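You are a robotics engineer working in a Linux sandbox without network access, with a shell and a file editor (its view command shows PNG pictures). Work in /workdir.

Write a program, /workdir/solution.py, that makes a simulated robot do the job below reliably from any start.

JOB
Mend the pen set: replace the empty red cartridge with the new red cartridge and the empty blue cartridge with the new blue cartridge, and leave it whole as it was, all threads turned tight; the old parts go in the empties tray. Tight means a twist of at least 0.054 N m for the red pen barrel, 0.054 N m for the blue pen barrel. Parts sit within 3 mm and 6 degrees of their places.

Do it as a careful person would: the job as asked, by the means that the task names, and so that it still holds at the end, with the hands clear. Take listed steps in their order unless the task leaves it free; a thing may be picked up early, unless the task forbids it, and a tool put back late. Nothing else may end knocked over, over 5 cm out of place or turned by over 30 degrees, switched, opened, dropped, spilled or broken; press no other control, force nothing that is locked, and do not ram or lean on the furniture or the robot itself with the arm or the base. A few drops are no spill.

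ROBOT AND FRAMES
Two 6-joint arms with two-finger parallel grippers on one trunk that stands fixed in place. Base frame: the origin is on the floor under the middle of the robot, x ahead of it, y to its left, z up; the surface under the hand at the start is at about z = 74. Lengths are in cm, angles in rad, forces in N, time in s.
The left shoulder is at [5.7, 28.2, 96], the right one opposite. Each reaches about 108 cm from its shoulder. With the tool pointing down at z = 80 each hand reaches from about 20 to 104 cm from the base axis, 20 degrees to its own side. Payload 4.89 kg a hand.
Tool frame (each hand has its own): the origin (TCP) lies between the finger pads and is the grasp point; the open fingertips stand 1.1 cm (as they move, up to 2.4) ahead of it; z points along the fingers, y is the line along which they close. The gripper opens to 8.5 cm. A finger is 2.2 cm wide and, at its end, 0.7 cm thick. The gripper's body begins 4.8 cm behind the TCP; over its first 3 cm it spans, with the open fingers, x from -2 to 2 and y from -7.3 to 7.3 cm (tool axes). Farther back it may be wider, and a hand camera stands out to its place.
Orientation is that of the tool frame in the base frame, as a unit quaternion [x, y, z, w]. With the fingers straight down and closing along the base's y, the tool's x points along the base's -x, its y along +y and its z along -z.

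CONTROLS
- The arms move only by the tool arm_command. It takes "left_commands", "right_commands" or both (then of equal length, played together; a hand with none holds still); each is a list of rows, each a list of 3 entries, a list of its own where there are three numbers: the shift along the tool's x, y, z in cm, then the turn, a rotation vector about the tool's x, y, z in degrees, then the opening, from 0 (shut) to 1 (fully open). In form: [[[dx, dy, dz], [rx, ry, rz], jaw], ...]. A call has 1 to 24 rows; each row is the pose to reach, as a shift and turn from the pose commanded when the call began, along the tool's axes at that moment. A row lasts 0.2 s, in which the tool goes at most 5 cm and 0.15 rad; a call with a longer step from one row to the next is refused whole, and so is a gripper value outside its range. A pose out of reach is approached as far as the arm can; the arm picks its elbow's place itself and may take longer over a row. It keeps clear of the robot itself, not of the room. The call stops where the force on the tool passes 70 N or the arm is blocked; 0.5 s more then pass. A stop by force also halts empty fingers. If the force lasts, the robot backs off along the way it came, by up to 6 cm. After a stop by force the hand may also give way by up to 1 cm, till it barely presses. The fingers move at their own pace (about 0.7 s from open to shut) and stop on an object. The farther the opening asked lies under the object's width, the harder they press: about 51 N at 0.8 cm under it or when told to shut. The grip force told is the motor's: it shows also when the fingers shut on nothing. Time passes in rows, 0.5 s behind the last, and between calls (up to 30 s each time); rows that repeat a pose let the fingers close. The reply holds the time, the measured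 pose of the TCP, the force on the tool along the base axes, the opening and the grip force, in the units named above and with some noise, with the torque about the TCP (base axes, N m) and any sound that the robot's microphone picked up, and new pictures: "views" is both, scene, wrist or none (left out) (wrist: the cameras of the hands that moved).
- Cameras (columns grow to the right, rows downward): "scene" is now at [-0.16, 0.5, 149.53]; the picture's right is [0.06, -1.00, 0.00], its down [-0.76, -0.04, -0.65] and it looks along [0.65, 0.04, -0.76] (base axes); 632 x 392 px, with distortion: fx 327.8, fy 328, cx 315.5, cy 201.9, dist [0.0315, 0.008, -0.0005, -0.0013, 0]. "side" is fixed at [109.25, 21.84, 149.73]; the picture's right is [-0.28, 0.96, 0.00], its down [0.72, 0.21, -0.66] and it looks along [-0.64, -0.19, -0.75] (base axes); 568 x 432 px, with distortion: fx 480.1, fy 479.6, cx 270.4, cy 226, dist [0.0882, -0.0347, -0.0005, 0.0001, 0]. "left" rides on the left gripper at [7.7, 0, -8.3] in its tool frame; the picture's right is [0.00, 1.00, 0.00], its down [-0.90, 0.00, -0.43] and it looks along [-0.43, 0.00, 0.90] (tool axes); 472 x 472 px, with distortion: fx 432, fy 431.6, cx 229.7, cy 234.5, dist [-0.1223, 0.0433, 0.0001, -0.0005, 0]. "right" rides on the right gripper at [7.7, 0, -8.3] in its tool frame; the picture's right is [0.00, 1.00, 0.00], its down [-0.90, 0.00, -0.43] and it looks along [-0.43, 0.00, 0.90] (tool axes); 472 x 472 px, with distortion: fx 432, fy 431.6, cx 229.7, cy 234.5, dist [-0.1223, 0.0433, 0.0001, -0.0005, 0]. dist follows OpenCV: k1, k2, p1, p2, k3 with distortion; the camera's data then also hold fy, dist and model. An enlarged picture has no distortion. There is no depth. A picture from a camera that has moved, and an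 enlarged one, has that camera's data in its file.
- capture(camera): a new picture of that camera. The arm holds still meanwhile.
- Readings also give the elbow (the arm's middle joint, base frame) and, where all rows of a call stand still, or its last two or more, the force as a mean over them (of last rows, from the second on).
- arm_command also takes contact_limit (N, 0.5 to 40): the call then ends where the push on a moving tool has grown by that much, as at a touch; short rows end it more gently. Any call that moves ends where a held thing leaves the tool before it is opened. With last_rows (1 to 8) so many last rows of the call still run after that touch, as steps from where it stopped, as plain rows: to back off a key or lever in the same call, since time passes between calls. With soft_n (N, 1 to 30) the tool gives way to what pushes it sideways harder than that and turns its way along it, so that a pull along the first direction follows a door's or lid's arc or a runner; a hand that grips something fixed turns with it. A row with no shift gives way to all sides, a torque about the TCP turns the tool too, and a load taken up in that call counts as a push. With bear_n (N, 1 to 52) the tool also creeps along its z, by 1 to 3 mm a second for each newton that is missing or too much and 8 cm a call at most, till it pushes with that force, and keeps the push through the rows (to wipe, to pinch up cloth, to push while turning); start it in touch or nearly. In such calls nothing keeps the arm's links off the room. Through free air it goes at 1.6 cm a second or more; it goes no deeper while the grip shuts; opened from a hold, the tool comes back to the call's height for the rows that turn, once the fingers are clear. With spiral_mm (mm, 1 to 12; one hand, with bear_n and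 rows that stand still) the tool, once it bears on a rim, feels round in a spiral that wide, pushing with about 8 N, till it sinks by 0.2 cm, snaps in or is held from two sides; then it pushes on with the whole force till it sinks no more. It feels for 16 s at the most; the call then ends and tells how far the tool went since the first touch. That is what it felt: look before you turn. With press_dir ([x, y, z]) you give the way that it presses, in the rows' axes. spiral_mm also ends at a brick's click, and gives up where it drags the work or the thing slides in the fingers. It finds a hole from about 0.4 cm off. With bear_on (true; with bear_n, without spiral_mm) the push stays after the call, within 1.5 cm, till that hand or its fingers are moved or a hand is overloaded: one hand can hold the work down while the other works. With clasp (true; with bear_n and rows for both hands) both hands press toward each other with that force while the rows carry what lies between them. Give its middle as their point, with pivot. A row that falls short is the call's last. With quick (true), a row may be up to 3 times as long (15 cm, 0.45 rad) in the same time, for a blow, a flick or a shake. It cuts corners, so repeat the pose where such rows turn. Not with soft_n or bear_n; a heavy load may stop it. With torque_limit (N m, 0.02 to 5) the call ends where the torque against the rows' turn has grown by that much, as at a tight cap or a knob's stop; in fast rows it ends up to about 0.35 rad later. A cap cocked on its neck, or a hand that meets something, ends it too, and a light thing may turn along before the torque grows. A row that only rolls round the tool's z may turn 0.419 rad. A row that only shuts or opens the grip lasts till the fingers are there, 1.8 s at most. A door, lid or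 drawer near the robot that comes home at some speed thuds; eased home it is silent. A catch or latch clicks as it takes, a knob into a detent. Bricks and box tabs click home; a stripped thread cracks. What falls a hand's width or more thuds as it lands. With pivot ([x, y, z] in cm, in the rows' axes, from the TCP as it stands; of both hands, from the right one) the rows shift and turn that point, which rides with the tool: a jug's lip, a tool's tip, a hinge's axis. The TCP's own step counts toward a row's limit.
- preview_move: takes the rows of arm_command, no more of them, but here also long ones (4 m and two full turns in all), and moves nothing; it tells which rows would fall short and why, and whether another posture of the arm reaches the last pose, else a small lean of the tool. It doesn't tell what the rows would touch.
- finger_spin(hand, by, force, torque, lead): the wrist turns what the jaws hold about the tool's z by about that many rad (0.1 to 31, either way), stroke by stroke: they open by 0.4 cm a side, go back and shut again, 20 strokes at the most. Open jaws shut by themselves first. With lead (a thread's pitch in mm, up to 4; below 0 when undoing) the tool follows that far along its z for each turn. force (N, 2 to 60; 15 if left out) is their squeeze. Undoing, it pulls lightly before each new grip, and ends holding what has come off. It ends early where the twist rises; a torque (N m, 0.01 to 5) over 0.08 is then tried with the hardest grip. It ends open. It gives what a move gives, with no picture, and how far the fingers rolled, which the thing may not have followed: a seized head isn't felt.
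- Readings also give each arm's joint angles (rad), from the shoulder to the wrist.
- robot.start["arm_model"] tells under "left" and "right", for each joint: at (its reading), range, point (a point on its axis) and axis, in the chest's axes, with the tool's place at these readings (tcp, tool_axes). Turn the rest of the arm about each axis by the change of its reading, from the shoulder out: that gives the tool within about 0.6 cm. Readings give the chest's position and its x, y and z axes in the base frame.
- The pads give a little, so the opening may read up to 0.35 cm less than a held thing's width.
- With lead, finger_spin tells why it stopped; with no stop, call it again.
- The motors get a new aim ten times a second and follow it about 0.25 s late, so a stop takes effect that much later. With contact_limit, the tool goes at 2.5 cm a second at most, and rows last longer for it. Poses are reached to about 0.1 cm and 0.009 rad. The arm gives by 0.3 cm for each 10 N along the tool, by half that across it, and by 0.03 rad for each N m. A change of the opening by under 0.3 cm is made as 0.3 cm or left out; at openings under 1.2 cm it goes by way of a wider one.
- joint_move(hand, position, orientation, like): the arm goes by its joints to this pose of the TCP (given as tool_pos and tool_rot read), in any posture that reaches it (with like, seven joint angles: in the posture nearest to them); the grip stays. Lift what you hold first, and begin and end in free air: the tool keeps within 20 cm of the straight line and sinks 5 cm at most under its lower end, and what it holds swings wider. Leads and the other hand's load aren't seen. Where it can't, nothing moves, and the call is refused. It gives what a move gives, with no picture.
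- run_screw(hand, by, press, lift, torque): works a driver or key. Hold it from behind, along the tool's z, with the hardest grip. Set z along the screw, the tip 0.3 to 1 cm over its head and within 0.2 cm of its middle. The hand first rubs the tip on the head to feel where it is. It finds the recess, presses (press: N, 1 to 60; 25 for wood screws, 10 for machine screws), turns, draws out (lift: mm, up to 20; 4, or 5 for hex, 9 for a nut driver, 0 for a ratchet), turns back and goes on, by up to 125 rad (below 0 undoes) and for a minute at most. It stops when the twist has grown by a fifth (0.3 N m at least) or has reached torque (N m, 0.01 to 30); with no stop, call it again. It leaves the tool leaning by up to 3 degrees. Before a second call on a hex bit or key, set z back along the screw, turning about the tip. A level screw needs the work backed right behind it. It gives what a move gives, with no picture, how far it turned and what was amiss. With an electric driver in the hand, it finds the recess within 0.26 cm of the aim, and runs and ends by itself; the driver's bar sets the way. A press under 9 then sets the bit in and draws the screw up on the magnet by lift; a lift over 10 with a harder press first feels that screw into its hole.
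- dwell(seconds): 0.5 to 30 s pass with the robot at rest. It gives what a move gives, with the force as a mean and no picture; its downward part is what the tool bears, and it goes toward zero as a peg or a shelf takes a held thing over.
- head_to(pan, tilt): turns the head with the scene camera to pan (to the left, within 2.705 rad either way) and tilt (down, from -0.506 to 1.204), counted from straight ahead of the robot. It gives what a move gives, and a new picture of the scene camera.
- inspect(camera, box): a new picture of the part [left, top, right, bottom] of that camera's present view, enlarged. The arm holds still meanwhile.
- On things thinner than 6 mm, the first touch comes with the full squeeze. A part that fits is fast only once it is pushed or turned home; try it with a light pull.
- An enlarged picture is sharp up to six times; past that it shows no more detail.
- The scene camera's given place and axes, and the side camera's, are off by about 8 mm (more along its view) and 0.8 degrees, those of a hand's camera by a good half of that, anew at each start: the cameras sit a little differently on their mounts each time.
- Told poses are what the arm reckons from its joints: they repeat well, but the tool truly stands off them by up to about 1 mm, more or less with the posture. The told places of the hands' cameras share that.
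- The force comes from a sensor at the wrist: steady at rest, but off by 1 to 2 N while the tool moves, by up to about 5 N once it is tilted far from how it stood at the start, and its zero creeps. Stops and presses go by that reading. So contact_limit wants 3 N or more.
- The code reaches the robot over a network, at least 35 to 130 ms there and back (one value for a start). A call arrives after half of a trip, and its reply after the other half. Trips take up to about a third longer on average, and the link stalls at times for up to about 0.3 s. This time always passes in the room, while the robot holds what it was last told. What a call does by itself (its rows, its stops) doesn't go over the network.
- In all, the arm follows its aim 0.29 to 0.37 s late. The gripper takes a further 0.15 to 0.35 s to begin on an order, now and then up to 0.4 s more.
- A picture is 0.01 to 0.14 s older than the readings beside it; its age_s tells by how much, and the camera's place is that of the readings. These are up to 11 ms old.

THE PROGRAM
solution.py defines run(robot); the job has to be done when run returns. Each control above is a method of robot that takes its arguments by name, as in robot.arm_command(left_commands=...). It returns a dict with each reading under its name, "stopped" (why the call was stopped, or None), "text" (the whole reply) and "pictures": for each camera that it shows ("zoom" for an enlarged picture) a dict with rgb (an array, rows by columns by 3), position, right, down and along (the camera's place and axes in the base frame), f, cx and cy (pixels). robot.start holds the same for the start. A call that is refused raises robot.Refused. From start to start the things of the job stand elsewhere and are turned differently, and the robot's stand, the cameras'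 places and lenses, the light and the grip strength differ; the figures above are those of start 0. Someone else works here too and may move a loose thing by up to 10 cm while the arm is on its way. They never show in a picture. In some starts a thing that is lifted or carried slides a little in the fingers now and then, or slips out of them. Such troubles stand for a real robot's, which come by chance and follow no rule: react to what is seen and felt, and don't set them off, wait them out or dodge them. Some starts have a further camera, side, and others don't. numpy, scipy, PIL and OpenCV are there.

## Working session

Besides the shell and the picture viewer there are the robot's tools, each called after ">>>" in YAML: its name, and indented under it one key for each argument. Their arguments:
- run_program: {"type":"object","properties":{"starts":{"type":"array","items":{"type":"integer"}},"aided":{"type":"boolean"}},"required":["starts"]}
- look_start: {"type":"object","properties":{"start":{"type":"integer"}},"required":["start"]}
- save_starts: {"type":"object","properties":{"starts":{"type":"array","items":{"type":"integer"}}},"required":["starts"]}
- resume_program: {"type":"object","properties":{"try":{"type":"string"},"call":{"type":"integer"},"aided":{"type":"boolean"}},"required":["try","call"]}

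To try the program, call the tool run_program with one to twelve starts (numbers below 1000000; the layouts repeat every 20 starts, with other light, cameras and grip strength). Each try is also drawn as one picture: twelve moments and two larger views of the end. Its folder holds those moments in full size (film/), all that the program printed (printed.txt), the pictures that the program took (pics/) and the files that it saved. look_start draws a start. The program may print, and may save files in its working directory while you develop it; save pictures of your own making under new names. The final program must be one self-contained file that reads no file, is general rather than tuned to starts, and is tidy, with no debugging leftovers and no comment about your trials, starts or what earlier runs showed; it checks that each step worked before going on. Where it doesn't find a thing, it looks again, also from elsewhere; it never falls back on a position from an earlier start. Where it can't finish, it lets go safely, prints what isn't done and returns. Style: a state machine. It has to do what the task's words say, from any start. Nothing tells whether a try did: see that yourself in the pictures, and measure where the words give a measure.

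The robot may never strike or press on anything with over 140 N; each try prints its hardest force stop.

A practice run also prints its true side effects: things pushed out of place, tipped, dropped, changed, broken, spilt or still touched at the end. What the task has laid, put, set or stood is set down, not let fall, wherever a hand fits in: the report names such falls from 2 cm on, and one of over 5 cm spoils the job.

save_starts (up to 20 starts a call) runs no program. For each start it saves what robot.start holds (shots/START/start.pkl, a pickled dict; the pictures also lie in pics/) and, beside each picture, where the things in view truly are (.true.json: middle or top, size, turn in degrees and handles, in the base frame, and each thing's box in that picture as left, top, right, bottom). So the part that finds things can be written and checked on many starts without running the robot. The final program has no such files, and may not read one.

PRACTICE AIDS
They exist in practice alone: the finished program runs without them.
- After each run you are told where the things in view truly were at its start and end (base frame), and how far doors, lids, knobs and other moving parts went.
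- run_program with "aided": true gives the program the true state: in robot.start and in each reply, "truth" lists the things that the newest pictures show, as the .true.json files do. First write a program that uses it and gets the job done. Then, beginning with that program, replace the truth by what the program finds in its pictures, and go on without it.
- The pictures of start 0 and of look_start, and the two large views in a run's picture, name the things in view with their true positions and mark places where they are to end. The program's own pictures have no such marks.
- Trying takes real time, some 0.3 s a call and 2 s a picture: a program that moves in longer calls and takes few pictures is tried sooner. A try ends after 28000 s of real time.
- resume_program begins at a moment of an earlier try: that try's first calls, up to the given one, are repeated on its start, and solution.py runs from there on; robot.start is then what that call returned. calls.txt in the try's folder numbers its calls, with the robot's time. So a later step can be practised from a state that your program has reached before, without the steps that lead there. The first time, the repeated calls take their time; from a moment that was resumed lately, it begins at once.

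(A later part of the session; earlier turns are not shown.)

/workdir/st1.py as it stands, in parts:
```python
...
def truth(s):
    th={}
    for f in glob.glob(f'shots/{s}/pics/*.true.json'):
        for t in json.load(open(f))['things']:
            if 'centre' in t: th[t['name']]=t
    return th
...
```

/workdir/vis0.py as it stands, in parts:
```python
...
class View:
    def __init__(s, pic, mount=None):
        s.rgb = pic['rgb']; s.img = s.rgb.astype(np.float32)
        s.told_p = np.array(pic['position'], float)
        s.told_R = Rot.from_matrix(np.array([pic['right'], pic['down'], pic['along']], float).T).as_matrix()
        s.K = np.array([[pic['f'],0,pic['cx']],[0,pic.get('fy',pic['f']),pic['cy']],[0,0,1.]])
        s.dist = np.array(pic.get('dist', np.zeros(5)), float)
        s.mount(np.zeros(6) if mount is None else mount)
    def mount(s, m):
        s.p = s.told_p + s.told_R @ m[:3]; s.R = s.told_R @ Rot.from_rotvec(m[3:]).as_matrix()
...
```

```bash
mkdir -p /workdir/src && cd /workdir
cat > src/a_head.py <<'EOF'
"""Mend a two-pen desk set: swap both ink cartridges and screw the barrels back on.

For each pen, red first, the barrel is unscrewed and stood on a peg of the rest, the
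empty cartridge is pulled while the other hand holds the stand down and is laid in the
tray, the new one is pushed home, and the barrel is screwed tight again.

Lengths are in cm, angles in rad, forces in N; positions are in the base frame.
"""
from dataclasses import dataclass
from enum import Enum, auto
from itertools import product

import cv2
import numpy as np
from scipy.ndimage import gaussian_filter1d, maximum_filter
from scipy.optimize import least_squares, minimize
from scipy.spatial.transform import Rotation

# Heights.
TABLE = 74.0
MAT_TOP = TABLE + 0.8
STAND_TOP = MAT_TOP + 2.25
FLANGE_TOP = MAT_TOP + 2.55     # the gold ring round the foot of each pen
NECK_TOP = MAT_TOP + 6.5        # the threaded neck of a nib section
THREAD_START = MAT_TOP + 6.1    # a barrel's foot, resting loose on its thread
BARREL_SEAT = MAT_TOP + 5.8     # a barrel's foot, screwed home
CARTRIDGE_SEAT = MAT_TOP + 5.3  # a cartridge's nose, pushed home
HOLDER_TOP = MAT_TOP + 1.7
HOLE_FLOOR = MAT_TOP + 0.4
REST_TOP = MAT_TOP + 0.8
PEG_TOP = MAT_TOP + 2.8
TRAY_FLOOR = MAT_TOP + 0.4
TRAY_RIM = MAT_TOP + 2.5
OVERHEAD = MAT_TOP + 17.0       # a TCP this high passes over the pens

# Sizes; places on a block are counted along and across it from its middle.
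PEN_OFFSET = 4.2
FLANGE_RADIUS = 1.385
FLANGE_THICKNESS = 0.2
PEGS = ((-3.0, 0.0), (3.0, 0.0))
HOLES = tuple(product((-4.0, 0.0, 4.0), (-2.2, 2.2)))
LEAFLET_FOOT = 15.0             # the leaflet leans back from this far behind the mat's middle
THREAD_LEAD = 0.1 / (2 * np.pi)

# The hands.
FULL_OPENING = 8.5
FINGERTIP = 2.4                 # shut fingertips stand this far ahead of the TCP
FINGER_HALF_WIDTH = 1.1
GIVE = 0.03                     # cm that the arm yields along the tool for each N
WRIST_SWING = 2.9               # the wrist's roll is used this far either way

# Forces and twists (N m).
TOUCH = 4.0
HOLD_DOWN = 35.0
TIGHT = 0.12


class Setback(Exception):
    """A step did not work out; it may be tried again."""


class Slipped(Exception):
    """The part that was being carried has left the fingers."""


def heading(angle):
    return np.array([np.cos(angle), np.sin(angle)])


def bearing(vector):
    return np.arctan2(vector[1], vector[0])


def wrapped(angle, period=2 * np.pi):
    return (angle + period / 2) % period - period / 2


def ramp(value, zero, one):
    return np.clip((value - zero) / (one - zero), 0.0, 1.0)


EOF
cat > src/b_vision.py <<'EOF'
# ---------------------------------------------------------------- pictures

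class View:
    """A picture with its camera; mount corrects the camera's told place and turn."""

    def __init__(self, picture, mount=np.zeros(6)):
        self.image = picture["rgb"].astype(np.float32)
        axes = np.array([picture["right"], picture["down"], picture["along"]], float).T
        self.told_axes = Rotation.from_matrix(axes).as_matrix()
        self.told_position = np.array(picture["position"], float)
        self.focal = np.array([picture["f"], picture.get("fy", picture["f"])])
        self.middle = np.array([picture["cx"], picture["cy"]])
        self.distortion = np.array(picture.get("dist", np.zeros(5)), float)
        self.remount(mount)

    def remount(self, mount):
        self.position = self.told_position + self.told_axes @ mount[:3]
        self.axes = self.told_axes @ Rotation.from_rotvec(mount[3:]).as_matrix()

    def rays(self, points):
        """Directions to the points, in the camera's axes."""
        return (np.asarray(points, float) - self.position) @ self.axes

    def project(self, points):
        rays = self.rays(points)
        depth = np.maximum(rays[..., 2], 1e-3)
        x, y = rays[..., 0] / depth, rays[..., 1] / depth
        k1, k2, p1, p2, k3 = self.distortion
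        r2 = np.minimum(x * x + y * y, 2.0)
        gain = 1 + r2 * (k1 + r2 * (k2 + r2 * k3))
        bent = np.stack([x * gain + 2 * p1 * x * y + p2 * (r2 + 2 * x * x),
                         y * gain + 2 * p2 * x * y + p1 * (r2 + 2 * y * y)], -1)
        return bent * self.focal + self.middle

    def sample(self, points, image=None):
        """The picture's values where a 2-D array of points shows; NaN outside it."""
        pixels = np.clip(self.project(points), -1e4, 1e4).astype(np.float32)
        return cv2.remap(self.image if image is None else image, pixels, None,
                         cv2.INTER_LINEAR, borderValue=(np.nan,) * 4)


def at_height(xy, z):
    return np.concatenate([xy, np.broadcast_to(z, xy.shape[:-1])[..., None]], -1)


def square_grid(centre, half, step):
    offsets = step * np.arange(-round(half / step), round(half / step) + 1)
    return np.stack(np.meshgrid(offsets, offsets, indexing="ij"), -1) + centre


def teal(rgb):
    """How much a colour is the mat's, from 0 to 1."""
    r, g, b = np.moveaxis(rgb, -1, 0)
    return ramp((np.minimum(g, b) - r) / (g + 15), 0.15, 0.3) * ramp(b / (g + 5), 1.35, 1.2)


def warmth(rgb):
    return (rgb[..., 0] - rgb[..., 2]) / (rgb[..., 0] + rgb[..., 2] + 20)


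def gold(rgb):
    return (rgb[..., :2].mean(-1) - rgb[..., 2]) / (rgb.mean(-1) + 20)


def ink(rgb, colour):
    """How purely red or blue a colour is; wood, gold and teal come out near 0."""
    r, g, b = np.moveaxis(rgb, -1, 0)
    if colour == "red":
        return (r - np.maximum(g, b) - 1.5 * np.maximum(g - b, 0)) / (r + 25)
    return (b - np.maximum(g, r) - 0.3 * np.maximum(g - r, 0)) / (b + 25)


def strongest_edges(signal, margin):
    """For each row, the index of its steepest rise and the same to a fraction."""
    slope = gaussian_filter1d(np.nan_to_num(signal), 2.0, axis=1, order=1)
    index = margin + np.argmax(slope[:, margin:-margin], axis=1)
    before, peak, after = (slope[np.arange(len(slope)), index + k] for k in (-1, 0, 1))
    bend = np.minimum(before - 2 * peak + after, -1e-6)
    return index, index + np.clip(0.5 * (before - after) / bend, -1, 1)


def beside(samples, index, offsets):
    """The mean colour of each row at these offsets from its index."""
    return samples[np.arange(len(samples))[:, None], index[:, None] + offsets].mean(1)


# ---------------------------------------------------------------- blocks on the mat

@dataclass(eq=False)
class Block:
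    """A flat, oblong thing; yaw is the heading of its long side."""
    name: str
    length: float
    width: float
    top: float
    wooden: bool = False
    centre: np.ndarray = None
    yaw: float = np.pi / 2

    def put(self, centre, yaw):
        self.centre = np.array(centre, float)
        self.yaw += wrapped(yaw - self.yaw, np.pi)

    @property
    def axes(self):
        return np.array([heading(self.yaw), heading(self.yaw + np.pi / 2)])

    def point(self, spot):
        return self.centre + np.asarray(spot, float) @ self.axes

    def spot(self, xy):
        return (xy - self.centre) @ self.axes.T

    def covers(self, xy, margin=0.0):
        half = np.array([self.length, self.width]) / 2 + margin
        return (np.abs(self.spot(xy)) <= half).all(-1)


def find_mat(view, mat):
    """Place the mat on the largest teal patch ahead of the robot, if it has its size."""
    step = 0.5
    grid = square_grid(np.array([70.0, 0.0]), 60.0, step)
    mask = (teal(np.nan_to_num(view.sample(at_height(grid, MAT_TOP)))) > 0.5) & (grid[..., 0] < 110)
    count, labels, stats, _ = cv2.connectedComponentsWithStats(mask.astype(np.uint8))
    if count < 2:
        return False
    patch = grid[labels == 1 + np.argmax(stats[1:, cv2.CC_STAT_AREA])]
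    centre, sides, angle = cv2.minAreaRect(patch.astype(np.float32))
    if abs(max(sides) - mat.length) > 7 or abs(min(sides) - mat.width) > 7:
        return False
    mat.put(centre, np.radians(angle + (90 if sides[0] < sides[1] else 0)))
    return True


def match_block(view, block, around, reach, others):
    """Place a block roughly: where its shape is filled with its tint and ringed by mat."""
    step = 0.5
    grid = square_grid(around, reach + block.length / 2 + 3, step)
    rgb = view.sample(at_height(grid, (block.top + MAT_TOP) / 2))
    tint = ramp(warmth(rgb), 0.08, 0.16) if block.wooden else ramp(warmth(rgb), 0.24, 0.16)
    ground = np.nan_to_num(teal(rgb), nan=0.5).astype(np.float32)
    body = np.nan_to_num((1 - teal(rgb)) * tint, nan=0.5).astype(np.float32)
    for other in others:
        body[other.covers(grid, 0.5)] = 0
        ground[other.covers(grid, 1.0)] = 0.7
    cells = square_grid(np.zeros(2), block.length / 2 + 5, step)
    near = np.linalg.norm(grid - around, axis=-1) <= reach
    best = (1.5, None, None)
    for yaw in np.radians(np.arange(0, 180, 4)):
        shape = Block("", block.length, block.width, block.top, centre=np.zeros(2), yaw=yaw)
        inside = shape.covers(cells)
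        ring = shape.covers(cells, 2.0) & ~shape.covers(cells, 0.5)
        score = near * sum(cv2.filter2D(image, -1, (kernel / kernel.sum()).astype(np.float32))
                           for image, kernel in ((body, inside), (ground, ring)))
        peak = np.unravel_index(np.argmax(score), score.shape)
        if score[peak] > best[0]:
            best = (score[peak], grid[peak], yaw)
    if best[1] is not None:
        block.put(*best[1:])
    return best[1] is not None


def outline_edges(view, block, window):
    """Points along a block's outline, their normals, and how far out the mat begins."""
    spots, normals = [], []
    half = np.array([block.length, block.width]) / 2
    for axis, sign in product((0, 1), (-1, 1)):
        for along in np.arange(0.9 - half[1 - axis], half[1 - axis] - 0.8, 0.25):
            spots.append(np.roll([sign * half[axis], along], axis))
            normals.append(np.roll([sign, 0], axis))
    points, normals = block.point(spots), np.array(normals) @ block.axes
    side_shows = ((view.position[:2] - points) * normals).sum(1) > 0
    height = np.where(side_shows, MAT_TOP, block.top)
    step, margin = 0.03, 10
    offsets = step * np.arange(-round(window / step) - margin, round(window / step) + margin + 1)
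    lines = points[:, None] + offsets[:, None] * normals[:, None]
    rgb = view.sample(at_height(lines, height[:, None]))
    index, fine = strongest_edges(teal(rgb) + (rgb @ [-2, 1, 1]) / 200, margin)
    gap = np.arange(5, margin)
    found = (np.isfinite(rgb).all((1, 2)) & (teal(beside(rgb, index, gap)) > 0.7)
             & (teal(beside(rgb, index, -gap)) < 0.5))
    return points[found], normals[found], offsets[0] + step * fine[found]


def fit_outline(view, block):
    """Refine a block's place by its outline on the mat; keep it where that fails."""
    trial = Block("", block.length, block.width, block.top, centre=block.centre, yaw=block.yaw)
    for window in (1.5, 0.8, 0.4):
        points, normals, offsets = outline_edges(view, trial, window)
        if len(points) < 25:
            return False
        arms = points - trial.centre
        effect = np.c_[normals, arms[:, 0] * normals[:, 1] - arms[:, 1] * normals[:, 0],
                       np.ones(len(points))]
        fit = least_squares(lambda x: np.r_[effect @ x - offsets, 1.5 * x[3]], np.zeros(4),
                            loss="cauchy", f_scale=window / 5)
        trial.put(trial.centre + fit.x[:2], trial.yaw + fit.x[2])
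    close = np.abs(fit.fun[:-1]) < 0.15
    sides = np.round(normals[close] @ trial.axes.T)
    seen = [np.sum(sides[:, axis] == sign) >= 5 for axis, sign in product((0, 1), (-1, 1))]
    if sum(seen) < 3 or abs(fit.x[3]) > 0.4:
        return False
    block.put(trial.centre, trial.yaw)
    return True


# ---------------------------------------------------------------- the pens' flanges

def flange_edges(view, centre, window):
    """Rays, in the camera's axes, to where a flange's gold meets the marble."""
    step, margin = 0.02, 10
    count = round(window / step) + margin
    radii = FLANGE_RADIUS + step * np.arange(-count, count + 1)
    spokes = heading(np.linspace(0, 2 * np.pi, 90, endpoint=False)).T
    rgb = view.sample(at_height(centre + radii[:, None] * spokes[:, None], FLANGE_TOP))
    index, fine = strongest_edges(rgb @ [-0.5, -0.5, 1], margin)
    inner, outer = beside(rgb, index, np.arange(-8, -4)), beside(rgb, index, np.arange(5, 10))
    found = (np.isfinite(rgb).all((1, 2)) & (gold(inner) > 0.4) & (inner[:, 1] > 0.55 * inner[:, 0])
             & (np.abs(gold(outer)) < 0.3) & (outer[:, 0] < 1.3 * outer[:, 1])
             & (outer.mean(1) > 50))
    edges = centre + (radii[0] + step * fine)[:, None] * spokes
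    return view.rays(at_height(edges[found], FLANGE_TOP))


def flange_misses(view, rays, centre):
    """By how much each ray passes outside a flange that stands at centre."""
    directions = rays @ view.axes.T
    slopes, start = directions[:, :2] / directions[:, 2:], view.position[:2] - centre
    nearest = -(slopes @ start) / np.maximum((slopes ** 2).sum(1), 1e-9)
    top = FLANGE_TOP - view.position[2]
    drop = np.clip(nearest, top - FLANGE_THICKNESS, top)
    return np.linalg.norm(start + slopes * drop[:, None], axis=1) - FLANGE_RADIUS


def fit_flange(view, centre, slack=0.05):
    """The middle of the flange near centre and the rays to its edge, or None."""
    for window in (0.6, 0.3, 0.15):
        rays = flange_edges(view, centre, window)
        if len(rays) < 25:
            return None
        fit = least_squares(lambda xy: flange_misses(view, rays, xy), centre,
                            loss="cauchy", f_scale=window / 6)
        centre = fit.x
    return (centre, rays) if np.sum(np.abs(fit.fun) < slack) >= 25 else None


def fit_stand(view, stand, side):
    """Refine the stand's place so that the pen on this side (+1, -1) is exactly placed."""
    near, far = (fit_flange(view, stand.point((s * PEN_OFFSET, 0))) for s in (side, -side))
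    if near is None:
        return False
    if far is None:
        if not fit_outline(view, stand) or np.linalg.norm(
                stand.point((side * PEN_OFFSET, 0)) - near[0]) > 0.5:
            return False
    elif abs(np.linalg.norm(near[0] - far[0]) - 2 * PEN_OFFSET) > 0.3:
        return False
    else:
        stand.put(stand.centre, bearing(near[0] - far[0]))
    stand.put(near[0] - side * PEN_OFFSET * heading(stand.yaw), stand.yaw)
    return True


def solve_mount(sightings):
    """A hand camera's mounting error from (view, side, middle, rays) of both flanges."""
    middles = [np.mean([middle for _, s, middle, _ in sightings if s == side], 0)
               for side in (1, -1)]

    def misses(x):
        parts = []
        for view, side, _, rays in sightings:
            view.remount(x[:6])
            parts.append(flange_misses(view, rays, x[6:8] if side > 0 else x[8:10]))
        return np.concatenate(parts)

    def priors(x):
        spacing = np.linalg.norm(x[6:8] - x[8:10]) - 2 * PEN_OFFSET
        return np.r_[x[:3] / 0.4, x[3:6] / 0.008, spacing / 0.005]

    x = np.r_[np.zeros(6), middles[0], middles[1]]
    weights = 1.0
    for _ in range(4):
        x = least_squares(lambda x: np.r_[misses(x) * weights / 0.08, priors(x)], x,
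                          x_scale="jac", max_nfev=8).x
        errors = np.abs(misses(x))
        weights = 1 / np.hypot(1, errors / max(0.03, 3 * np.median(errors)))
    return x[:6], np.median(errors)


EOF
cat > t_coarse.py <<'EOF'
import pickle,sys,time
exec(open('src/a_head.py').read()+open('src/b_vision.py').read())
from st1 import truth
def blocks():
    return [Block('pen stand',18,10,STAND_TOP),Block('cartridge holder',12,8,HOLDER_TOP,True),Block('empties tray',10,7.5,TRAY_RIM),Block('barrel rest',11,5,REST_TOP,True)]
def err(b,T):
    t=T[b.name]; return '%5.2f %5.2f %4.0f'%(*(b.centre-t['centre'][:2]),np.degrees(wrapped(b.yaw-np.radians(t['yaw']),np.pi)))
if __name__=='__main__':
  for s in range(20):
    d=pickle.load(open(f'shots/{s}/start.pkl','rb')); T=truth(s); t0=time.time()
    v=View(d['pictures']['scene']); mat=Block('teal work mat',64,28,MAT_TOP)
    ok=find_mat(v,mat); out=[err(mat,T) if ok else 'NOMAT']; done=[]
    for b in blocks():
        ok=match_block(v,b,mat.centre,34,done)
        if ok: done.append(b)
        out.append(err(b,T) if ok else 'FAIL')
    print(s,' | '.join(out),'%.1fs'%(time.time()-t0))
EOF
python3 t_coarse.py
```

```text
0 -0.18 -0.70    0 |  0.42 -0.70    1 |  0.02 -0.70   -1 |  0.52 -0.20   -1 |  0.02 -0.60    3 0.6s
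1  0.99  0.45   -1 |  1.29  0.35   -1 |  0.99  0.45    2 |  1.99  0.55    2 |  1.49  0.45   -2 0.6s
2  2.85 -1.70   -1 |  5.15 16.80  -76 |  2.15 -2.20   -3 |  3.15 -24.70   73 | FAIL 0.6s
3  0.50  0.25    0 |  0.40  0.45    5 |  0.40  0.25   -2 |  1.10  0.35    3 |  0.60  0.25   -6 0.6s
4  1.07 -0.05    0 |  1.67  0.15    1 |  1.47 -0.05    0 |  1.67  0.55    0 |  1.17  0.35    0 0.5s
5 -0.96 -0.82   -0 | -1.46 -0.72    0 | -0.56 -0.82   -1 | -0.36 -0.92   -1 | -0.36 -1.22   -1 0.6s
6  0.57 -0.64    0 |  1.27 -0.24    2 |  1.27 -0.64    0 |  0.87 -0.24   -4 |  0.87 -0.44    0 0.6s
7  1.59 -0.55   -0 | -2.11 23.25   88 |  1.79 -1.15    1 |  9.89 -29.05   89 | FAIL 0.6s
8  2.40  1.25   -1 | -5.80 -3.35  -86 |  3.20  0.25    1 | FAIL |  3.20  2.25    1 0.6s
9  1.85  1.50    2 |  1.85  1.10    0 |  3.35  1.00    4 |  1.85  1.90   -4 |  1.85  1.70    0 0.5s
10  0.52 -1.05   -0 |  1.22 -1.15   -2 |  1.02 -1.45   -1 |  1.12 -0.55   -1 |  1.12 -0.85   -1 0.5s
11 -2.65 -0.10    0 | -2.05 -0.10   -1 | -2.15  0.40    2 | -2.25 -0.10    2 | -2.75 -0.60   -2 0.5s
12 -2.01  1.67    0 | -2.21  1.67    5 | -2.01  1.67    1 | -1.01  1.27    1 | -1.51  1.07    1 0.5s
13 -1.20  1.78   -0 | -0.70  1.68   -1 | -0.80  1.68    0 | -0.60  1.88    0 | -1.10  1.58    0 0.5s
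14 -0.65 -0.75   -1 | -0.55 -1.15   -1 | -0.95 -0.75   -3 |  0.55 -0.45   -1 |  0.15 -0.85   -3 0.5s
15 -2.10  0.55    0 | -1.50  0.65   -1 | -2.00  0.55    2 | -1.30  0.55   -2 | -1.80  0.65   -2 0.5s
16  0.40  0.50    0 |  0.60  0.50    1 |  0.40  0.50   -2 |  1.40  0.50    2 |  0.90  0.50   -2 0.5s
17  1.79  1.80    0 |  1.79 23.60  -77 |  3.09  1.30    3 | FAIL | FAIL 0.5s
18  1.43 -0.41   -0 |  1.43 17.09   64 |  1.13 -0.41    3 | FAIL | FAIL 0.5s
19 -2.02  0.06    0 | -1.22 -0.14   -2 | -1.72  0.06   -1 | -1.22  0.06   -1 | -1.72 -0.34   -1 0.5s
```

```bash
cd /workdir; ls; ls src runs
```

```text
cal0.py
cal1.py
exp1.py
exp2.py
g1.py
lib0.py
m1.py
mont.py
pics
runs
shots
solution.py
src
st1.py
start0
t_coarse.py
tab.py
v
vis0.py
runs:
002_start0
003_start0
004_start0
005_start0
006_start0
007_start0
007_start1
007_start9
008_start0
008_start1
008_start9
009_start0
010_start0
011_start0
012_start0
013_start0
013_start1
013_start10
013_start11
013_start2
013_start3
013_start4
013_start5
013_start6
013_start7
013_start8
013_start9
014_start12
014_start13
014_start14
014_start15
014_start16
014_start17
014_start18
014_start19
014_start21
014_start27
014_start47
014_start7
015_start0
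016_start0
017_start0

src:
a_head.py
b_vision.py
```

```bash
cd /workdir; cat src/a_head.py src/b_vision.py; cat t_coarse.py st1.py
```

```text
"""Mend a two-pen desk set: swap both ink cartridges and screw the barrels back on.

For each pen, red first, the barrel is unscrewed and stood on a peg of the rest, the
empty cartridge is pulled while the other hand holds the stand down and is laid in the
tray, the new one is pushed home, and the barrel is screwed tight again.

Lengths are in cm, angles in rad, forces in N; positions are in the base frame.
"""
from dataclasses import dataclass
from enum import Enum, auto
from itertools import product

import cv2
import numpy as np
from scipy.ndimage import gaussian_filter1d, maximum_filter
from scipy.optimize import least_squares, minimize
from scipy.spatial.transform import Rotation

# Heights.
TABLE = 74.0
MAT_TOP = TABLE + 0.8
STAND_TOP = MAT_TOP + 2.25
FLANGE_TOP = MAT_TOP + 2.55     # the gold ring round the foot of each pen
NECK_TOP = MAT_TOP + 6.5        # the threaded neck of a nib section
THREAD_START = MAT_TOP + 6.1    # a barrel's foot, resting loose on its thread
BARREL_SEAT = MAT_TOP + 5.8     # a barrel's foot, screwed home
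CARTRIDGE_SEAT = MAT_TOP + 5.3  # a cartridge's nose, pushed home
HOLDER_TOP = MAT_TOP + 1.7
HOLE_FLOOR = MAT_TOP + 0.4
REST_TOP = MAT_TOP + 0.8
PEG_TOP = MAT_TOP + 2.8
TRAY_FLOOR = MAT_TOP + 0.4
TRAY_RIM = MAT_TOP + 2.5
OVERHEAD = MAT_TOP + 17.0       # a TCP this high passes over the pens

# Sizes; places on a block are counted along and across it from its middle.
PEN_OFFSET = 4.2
FLANGE_RADIUS = 1.385
FLANGE_THICKNESS = 0.2
PEGS = ((-3.0, 0.0), (3.0, 0.0))
HOLES = tuple(product((-4.0, 0.0, 4.0), (-2.2, 2.2)))
LEAFLET_FOOT = 15.0             # the leaflet leans back from this far behind the mat's middle
THREAD_LEAD = 0.1 / (2 * np.pi)

# The hands.
FULL_OPENING = 8.5
FINGERTIP = 2.4                 # shut fingertips stand this far ahead of the TCP
FINGER_HALF_WIDTH = 1.1
GIVE = 0.03                     # cm that the arm yields along the tool for each N
WRIST_SWING = 2.9               # the wrist's roll is used this far either way

# Forces and twists (N m).
TOUCH = 4.0
HOLD_DOWN = 35.0
TIGHT = 0.12


class Setback(Exception):
    """A step did not work out; it may be tried again."""


class Slipped(Exception):
    """The part that was being carried has left the fingers."""


def heading(angle):
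    return np.array([np.cos(angle), np.sin(angle)])


def bearing(vector):
    return np.arctan2(vector[1], vector[0])


def wrapped(angle, period=2 * np.pi):
    return (angle + period / 2) % period - period / 2


def ramp(value, zero, one):
    return np.clip((value - zero) / (one - zero), 0.0, 1.0)


# ---------------------------------------------------------------- pictures

class View:
    """A picture with its camera; mount corrects the camera's told place and turn."""

    def __init__(self, picture, mount=np.zeros(6)):
        self.image = picture["rgb"].astype(np.float32)
        axes = np.array([picture["right"], picture["down"], picture["along"]], float).T
        self.told_axes = Rotation.from_matrix(axes).as_matrix()
        self.told_position = np.array(picture["position"], float)
        self.focal = np.array([picture["f"], picture.get("fy", picture["f"])])
        self.middle = np.array([picture["cx"], picture["cy"]])
        self.distortion = np.array(picture.get("dist", np.zeros(5)), float)
        self.remount(mount)

    def remount(self, mount):
        self.position = self.told_position + self.told_axes @ mount[:3]
        self.axes = self.told_axes @ Rotation.from_rotvec(mount[3:]).as_matrix()

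    def rays(self, points):
        """Directions to the points, in the camera's axes."""
        return (np.asarray(points, float) - self.position) @ self.axes

    def project(self, points):
        rays = self.rays(points)
        depth = np.maximum(rays[..., 2], 1e-3)
        x, y = rays[..., 0] / depth, rays[..., 1] / depth
        k1, k2, p1, p2, k3 = self.distortion
        r2 = np.minimum(x * x + y * y, 2.0)
        gain = 1 + r2 * (k1 + r2 * (k2 + r2 * k3))
        bent = np.stack([x * gain + 2 * p1 * x * y + p2 * (r2 + 2 * x * x),
                         y * gain + 2 * p2 * x * y + p1 * (r2 + 2 * y * y)], -1)
        return bent * self.focal + self.middle

    def sample(self, points, image=None):
        """The picture's values where a 2-D array of points shows; NaN outside it."""
        pixels = np.clip(self.project(points), -1e4, 1e4).astype(np.float32)
        return cv2.remap(self.image if image is None else image, pixels, None,
                         cv2.INTER_LINEAR, borderValue=(np.nan,) * 4)


def at_height(xy, z):
    return np.concatenate([xy, np.broadcast_to(z, xy.shape[:-1])[..., None]], -1)


def square_grid(centre, half, step):
    offsets = step * np.arange(-round(half / step), round(half / step) + 1)
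    return np.stack(np.meshgrid(offsets, offsets, indexing="ij"), -1) + centre


def teal(rgb):
    """How much a colour is the mat's, from 0 to 1."""
    r, g, b = np.moveaxis(rgb, -1, 0)
    return ramp((np.minimum(g, b) - r) / (g + 15), 0.15, 0.3) * ramp(b / (g + 5), 1.35, 1.2)


def warmth(rgb):
    return (rgb[..., 0] - rgb[..., 2]) / (rgb[..., 0] + rgb[..., 2] + 20)


def gold(rgb):
    return (rgb[..., :2].mean(-1) - rgb[..., 2]) / (rgb.mean(-1) + 20)


def ink(rgb, colour):
    """How purely red or blue a colour is; wood, gold and teal come out near 0."""
    r, g, b = np.moveaxis(rgb, -1, 0)
    if colour == "red":
        return (r - np.maximum(g, b) - 1.5 * np.maximum(g - b, 0)) / (r + 25)
    return (b - np.maximum(g, r) - 0.3 * np.maximum(g - r, 0)) / (b + 25)


def strongest_edges(signal, margin):
    """For each row, the index of its steepest rise and the same to a fraction."""
    slope = gaussian_filter1d(np.nan_to_num(signal), 2.0, axis=1, order=1)
    index = margin + np.argmax(slope[:, margin:-margin], axis=1)
    before, peak, after = (slope[np.arange(len(slope)), index + k] for k in (-1, 0, 1))
    bend = np.minimum(before - 2 * peak + after, -1e-6)
    return index, index + np.clip(0.5 * (before - after) / bend, -1, 1)


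def beside(samples, index, offsets):
    """The mean colour of each row at these offsets from its index."""
    return samples[np.arange(len(samples))[:, None], index[:, None] + offsets].mean(1)


# ---------------------------------------------------------------- blocks on the mat

@dataclass(eq=False)
class Block:
    """A flat, oblong thing; yaw is the heading of its long side."""
    name: str
    length: float
    width: float
    top: float
    wooden: bool = False
    centre: np.ndarray = None
    yaw: float = np.pi / 2

    def put(self, centre, yaw):
        self.centre = np.array(centre, float)
        self.yaw += wrapped(yaw - self.yaw, np.pi)

    @property
    def axes(self):
        return np.array([heading(self.yaw), heading(self.yaw + np.pi / 2)])

    def point(self, spot):
        return self.centre + np.asarray(spot, float) @ self.axes

    def spot(self, xy):
        return (xy - self.centre) @ self.axes.T

    def covers(self, xy, margin=0.0):
        half = np.array([self.length, self.width]) / 2 + margin
        return (np.abs(self.spot(xy)) <= half).all(-1)


def find_mat(view, mat):
    """Place the mat on the largest teal patch ahead of the robot, if it has its size."""
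    step = 0.5
    grid = square_grid(np.array([70.0, 0.0]), 60.0, step)
    mask = (teal(np.nan_to_num(view.sample(at_height(grid, MAT_TOP)))) > 0.5) & (grid[..., 0] < 110)
    count, labels, stats, _ = cv2.connectedComponentsWithStats(mask.astype(np.uint8))
    if count < 2:
        return False
    patch = grid[labels == 1 + np.argmax(stats[1:, cv2.CC_STAT_AREA])]
    centre, sides, angle = cv2.minAreaRect(patch.astype(np.float32))
    if abs(max(sides) - mat.length) > 7 or abs(min(sides) - mat.width) > 7:
        return False
    mat.put(centre, np.radians(angle + (90 if sides[0] < sides[1] else 0)))
    return True


def match_block(view, block, around, reach, others):
    """Place a block roughly: where its shape is filled with its tint and ringed by mat."""
    step = 0.5
    grid = square_grid(around, reach + block.length / 2 + 3, step)
    rgb = view.sample(at_height(grid, (block.top + MAT_TOP) / 2))
    tint = ramp(warmth(rgb), 0.08, 0.16) if block.wooden else ramp(warmth(rgb), 0.24, 0.16)
    ground = np.nan_to_num(teal(rgb), nan=0.5).astype(np.float32)
    body = np.nan_to_num((1 - teal(rgb)) * tint, nan=0.5).astype(np.float32)
    for other in others:
        body[other.covers(grid, 0.5)] = 0
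        ground[other.covers(grid, 1.0)] = 0.7
    cells = square_grid(np.zeros(2), block.length / 2 + 5, step)
    near = np.linalg.norm(grid - around, axis=-1) <= reach
    best = (1.5, None, None)
    for yaw in np.radians(np.arange(0, 180, 4)):
        shape = Block("", block.length, block.width, block.top, centre=np.zeros(2), yaw=yaw)
        inside = shape.covers(cells)
        ring = shape.covers(cells, 2.0) & ~shape.covers(cells, 0.5)
        score = near * sum(cv2.filter2D(image, -1, (kernel / kernel.sum()).astype(np.float32))
                           for image, kernel in ((body, inside), (ground, ring)))
        peak = np.unravel_index(np.argmax(score), score.shape)
        if score[peak] > best[0]:
            best = (score[peak], grid[peak], yaw)
    if best[1] is not None:
        block.put(*best[1:])
    return best[1] is not None


def outline_edges(view, block, window):
    """Points along a block's outline, their normals, and how far out the mat begins."""
    spots, normals = [], []
    half = np.array([block.length, block.width]) / 2
    for axis, sign in product((0, 1), (-1, 1)):
        for along in np.arange(0.9 - half[1 - axis], half[1 - axis] - 0.8, 0.25):
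            spots.append(np.roll([sign * half[axis], along], axis))
            normals.append(np.roll([sign, 0], axis))
    points, normals = block.point(spots), np.array(normals) @ block.axes
    side_shows = ((view.position[:2] - points) * normals).sum(1) > 0
    height = np.where(side_shows, MAT_TOP, block.top)
    step, margin = 0.03, 10
    offsets = step * np.arange(-round(window / step) - margin, round(window / step) + margin + 1)
    lines = points[:, None] + offsets[:, None] * normals[:, None]
    rgb = view.sample(at_height(lines, height[:, None]))
    index, fine = strongest_edges(teal(rgb) + (rgb @ [-2, 1, 1]) / 200, margin)
    gap = np.arange(5, margin)
    found = (np.isfinite(rgb).all((1, 2)) & (teal(beside(rgb, index, gap)) > 0.7)
             & (teal(beside(rgb, index, -gap)) < 0.5))
    return points[found], normals[found], offsets[0] + step * fine[found]


def fit_outline(view, block):
    """Refine a block's place by its outline on the mat; keep it where that fails."""
    trial = Block("", block.length, block.width, block.top, centre=block.centre, yaw=block.yaw)
    for window in (1.5, 0.8, 0.4):
        points, normals, offsets = outline_edges(view, trial, window)
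        if len(points) < 25:
            return False
        arms = points - trial.centre
        effect = np.c_[normals, arms[:, 0] * normals[:, 1] - arms[:, 1] * normals[:, 0],
                       np.ones(len(points))]
        fit = least_squares(lambda x: np.r_[effect @ x - offsets, 1.5 * x[3]], np.zeros(4),
                            loss="cauchy", f_scale=window / 5)
        trial.put(trial.centre + fit.x[:2], trial.yaw + fit.x[2])
    close = np.abs(fit.fun[:-1]) < 0.15
    sides = np.round(normals[close] @ trial.axes.T)
    seen = [np.sum(sides[:, axis] == sign) >= 5 for axis, sign in product((0, 1), (-1, 1))]
    if sum(seen) < 3 or abs(fit.x[3]) > 0.4:
        return False
    block.put(trial.centre, trial.yaw)
    return True


# ---------------------------------------------------------------- the pens' flanges

def flange_edges(view, centre, window):
    """Rays, in the camera's axes, to where a flange's gold meets the marble."""
    step, margin = 0.02, 10
    count = round(window / step) + margin
    radii = FLANGE_RADIUS + step * np.arange(-count, count + 1)
    spokes = heading(np.linspace(0, 2 * np.pi, 90, endpoint=False)).T
    rgb = view.sample(at_height(centre + radii[:, None] * spokes[:, None], FLANGE_TOP))
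    index, fine = strongest_edges(rgb @ [-0.5, -0.5, 1], margin)
    inner, outer = beside(rgb, index, np.arange(-8, -4)), beside(rgb, index, np.arange(5, 10))
    found = (np.isfinite(rgb).all((1, 2)) & (gold(inner) > 0.4) & (inner[:, 1] > 0.55 * inner[:, 0])
             & (np.abs(gold(outer)) < 0.3) & (outer[:, 0] < 1.3 * outer[:, 1])
             & (outer.mean(1) > 50))
    edges = centre + (radii[0] + step * fine)[:, None] * spokes
    return view.rays(at_height(edges[found], FLANGE_TOP))


def flange_misses(view, rays, centre):
    """By how much each ray passes outside a flange that stands at centre."""
    directions = rays @ view.axes.T
    slopes, start = directions[:, :2] / directions[:, 2:], view.position[:2] - centre
    nearest = -(slopes @ start) / np.maximum((slopes ** 2).sum(1), 1e-9)
    top = FLANGE_TOP - view.position[2]
    drop = np.clip(nearest, top - FLANGE_THICKNESS, top)
    return np.linalg.norm(start + slopes * drop[:, None], axis=1) - FLANGE_RADIUS


def fit_flange(view, centre, slack=0.05):
    """The middle of the flange near centre and the rays to its edge, or None."""
    for window in (0.6, 0.3, 0.15):
        rays = flange_edges(view, centre, window)
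        if len(rays) < 25:
            return None
        fit = least_squares(lambda xy: flange_misses(view, rays, xy), centre,
                            loss="cauchy", f_scale=window / 6)
        centre = fit.x
    return (centre, rays) if np.sum(np.abs(fit.fun) < slack) >= 25 else None


def fit_stand(view, stand, side):
    """Refine the stand's place so that the pen on this side (+1, -1) is exactly placed."""
    near, far = (fit_flange(view, stand.point((s * PEN_OFFSET, 0))) for s in (side, -side))
    if near is None:
        return False
    if far is None:
        if not fit_outline(view, stand) or np.linalg.norm(
                stand.point((side * PEN_OFFSET, 0)) - near[0]) > 0.5:
            return False
    elif abs(np.linalg.norm(near[0] - far[0]) - 2 * PEN_OFFSET) > 0.3:
        return False
    else:
        stand.put(stand.centre, bearing(near[0] - far[0]))
    stand.put(near[0] - side * PEN_OFFSET * heading(stand.yaw), stand.yaw)
    return True


def solve_mount(sightings):
    """A hand camera's mounting error from (view, side, middle, rays) of both flanges."""
    middles = [np.mean([middle for _, s, middle, _ in sightings if s == side], 0)
               for side in (1, -1)]

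    def misses(x):
        parts = []
        for view, side, _, rays in sightings:
            view.remount(x[:6])
            parts.append(flange_misses(view, rays, x[6:8] if side > 0 else x[8:10]))
        return np.concatenate(parts)

    def priors(x):
        spacing = np.linalg.norm(x[6:8] - x[8:10]) - 2 * PEN_OFFSET
        return np.r_[x[:3] / 0.4, x[3:6] / 0.008, spacing / 0.005]

    x = np.r_[np.zeros(6), middles[0], middles[1]]
    weights = 1.0
    for _ in range(4):
        x = least_squares(lambda x: np.r_[misses(x) * weights / 0.08, priors(x)], x,
                          x_scale="jac", max_nfev=8).x
        errors = np.abs(misses(x))
        weights = 1 / np.hypot(1, errors / max(0.03, 3 * np.median(errors)))
    return x[:6], np.median(errors)


import pickle,sys,time
exec(open('src/a_head.py').read()+open('src/b_vision.py').read())
from st1 import truth
def blocks():
    return [Block('pen stand',18,10,STAND_TOP),Block('cartridge holder',12,8,HOLDER_TOP,True),Block('empties tray',10,7.5,TRAY_RIM),Block('barrel rest',11,5,REST_TOP,True)]
def err(b,T):
    t=T[b.name]; return '%5.2f %5.2f %4.0f'%(*(b.centre-t['centre'][:2]),np.degrees(wrapped(b.yaw-np.radians(t['yaw']),np.pi)))
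if __name__=='__main__':
  for s in range(20):
    d=pickle.load(open(f'shots/{s}/start.pkl','rb')); T=truth(s); t0=time.time()
    v=View(d['pictures']['scene']); mat=Block('teal work mat',64,28,MAT_TOP)
    ok=find_mat(v,mat); out=[err(mat,T) if ok else 'NOMAT']; done=[]
    for b in blocks():
        ok=match_block(v,b,mat.centre,34,done)
        if ok: done.append(b)
        out.append(err(b,T) if ok else 'FAIL')
    print(s,' | '.join(out),'%.1fs'%(time.time()-t0))
import pickle,json,glob
from vis0 import *
def truth(s):
    th={}
    for f in glob.glob(f'shots/{s}/pics/*.true.json'):
        for t in json.load(open(f))['things']:
            if 'centre' in t: th[t['name']]=t
    return th
if __name__=='__main__':
  S={}
  for s in range(20):
    d=pickle.load(open(f'shots/{s}/start.pkl','rb')); T=truth(s)
    for cam in ('scene','left','right'):
        v=View(d['pictures'][cam])
        for n,z in (('teal work mat',74.8),('pen stand',77),('cartridge holder',76.5),('barrel rest',75.6),('empties tray',76.5)):
            t=T[n]; a=np.radians(t['yaw']); U,V=np.meshgrid(np.linspace(-.35,.35,25)*t['size'][0],np.linspace(-.25,.25,9)*t['size'][1])
            P=np.stack([t['centre'][0]+U*np.cos(a)-V*np.sin(a),t['centre'][1]+U*np.sin(a)+V*np.cos(a),0*U+z],-1)
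            c=v.sample(P).reshape(-1,3); c=c[~np.isnan(c).any(1)]
            if 'mat' in n: c=c[c[:,1]>1.4*c[:,0]]
            if len(c)>100: S.setdefault((n,cam=='scene'),[]).append(np.median(c,0))
  for k,c in S.items():
    c=np.array(c); r,g,b=c.T
    f=lambda x:np.percentile(x,[0,10,50,90,100]).round(2)
    print(k,len(c),'\n   G',f(g),'warm',f((r-b)/(r+b+20)),'teal',f((np.minimum(g,b)-r)/(g+15)),'b/g',f(b/g))
```

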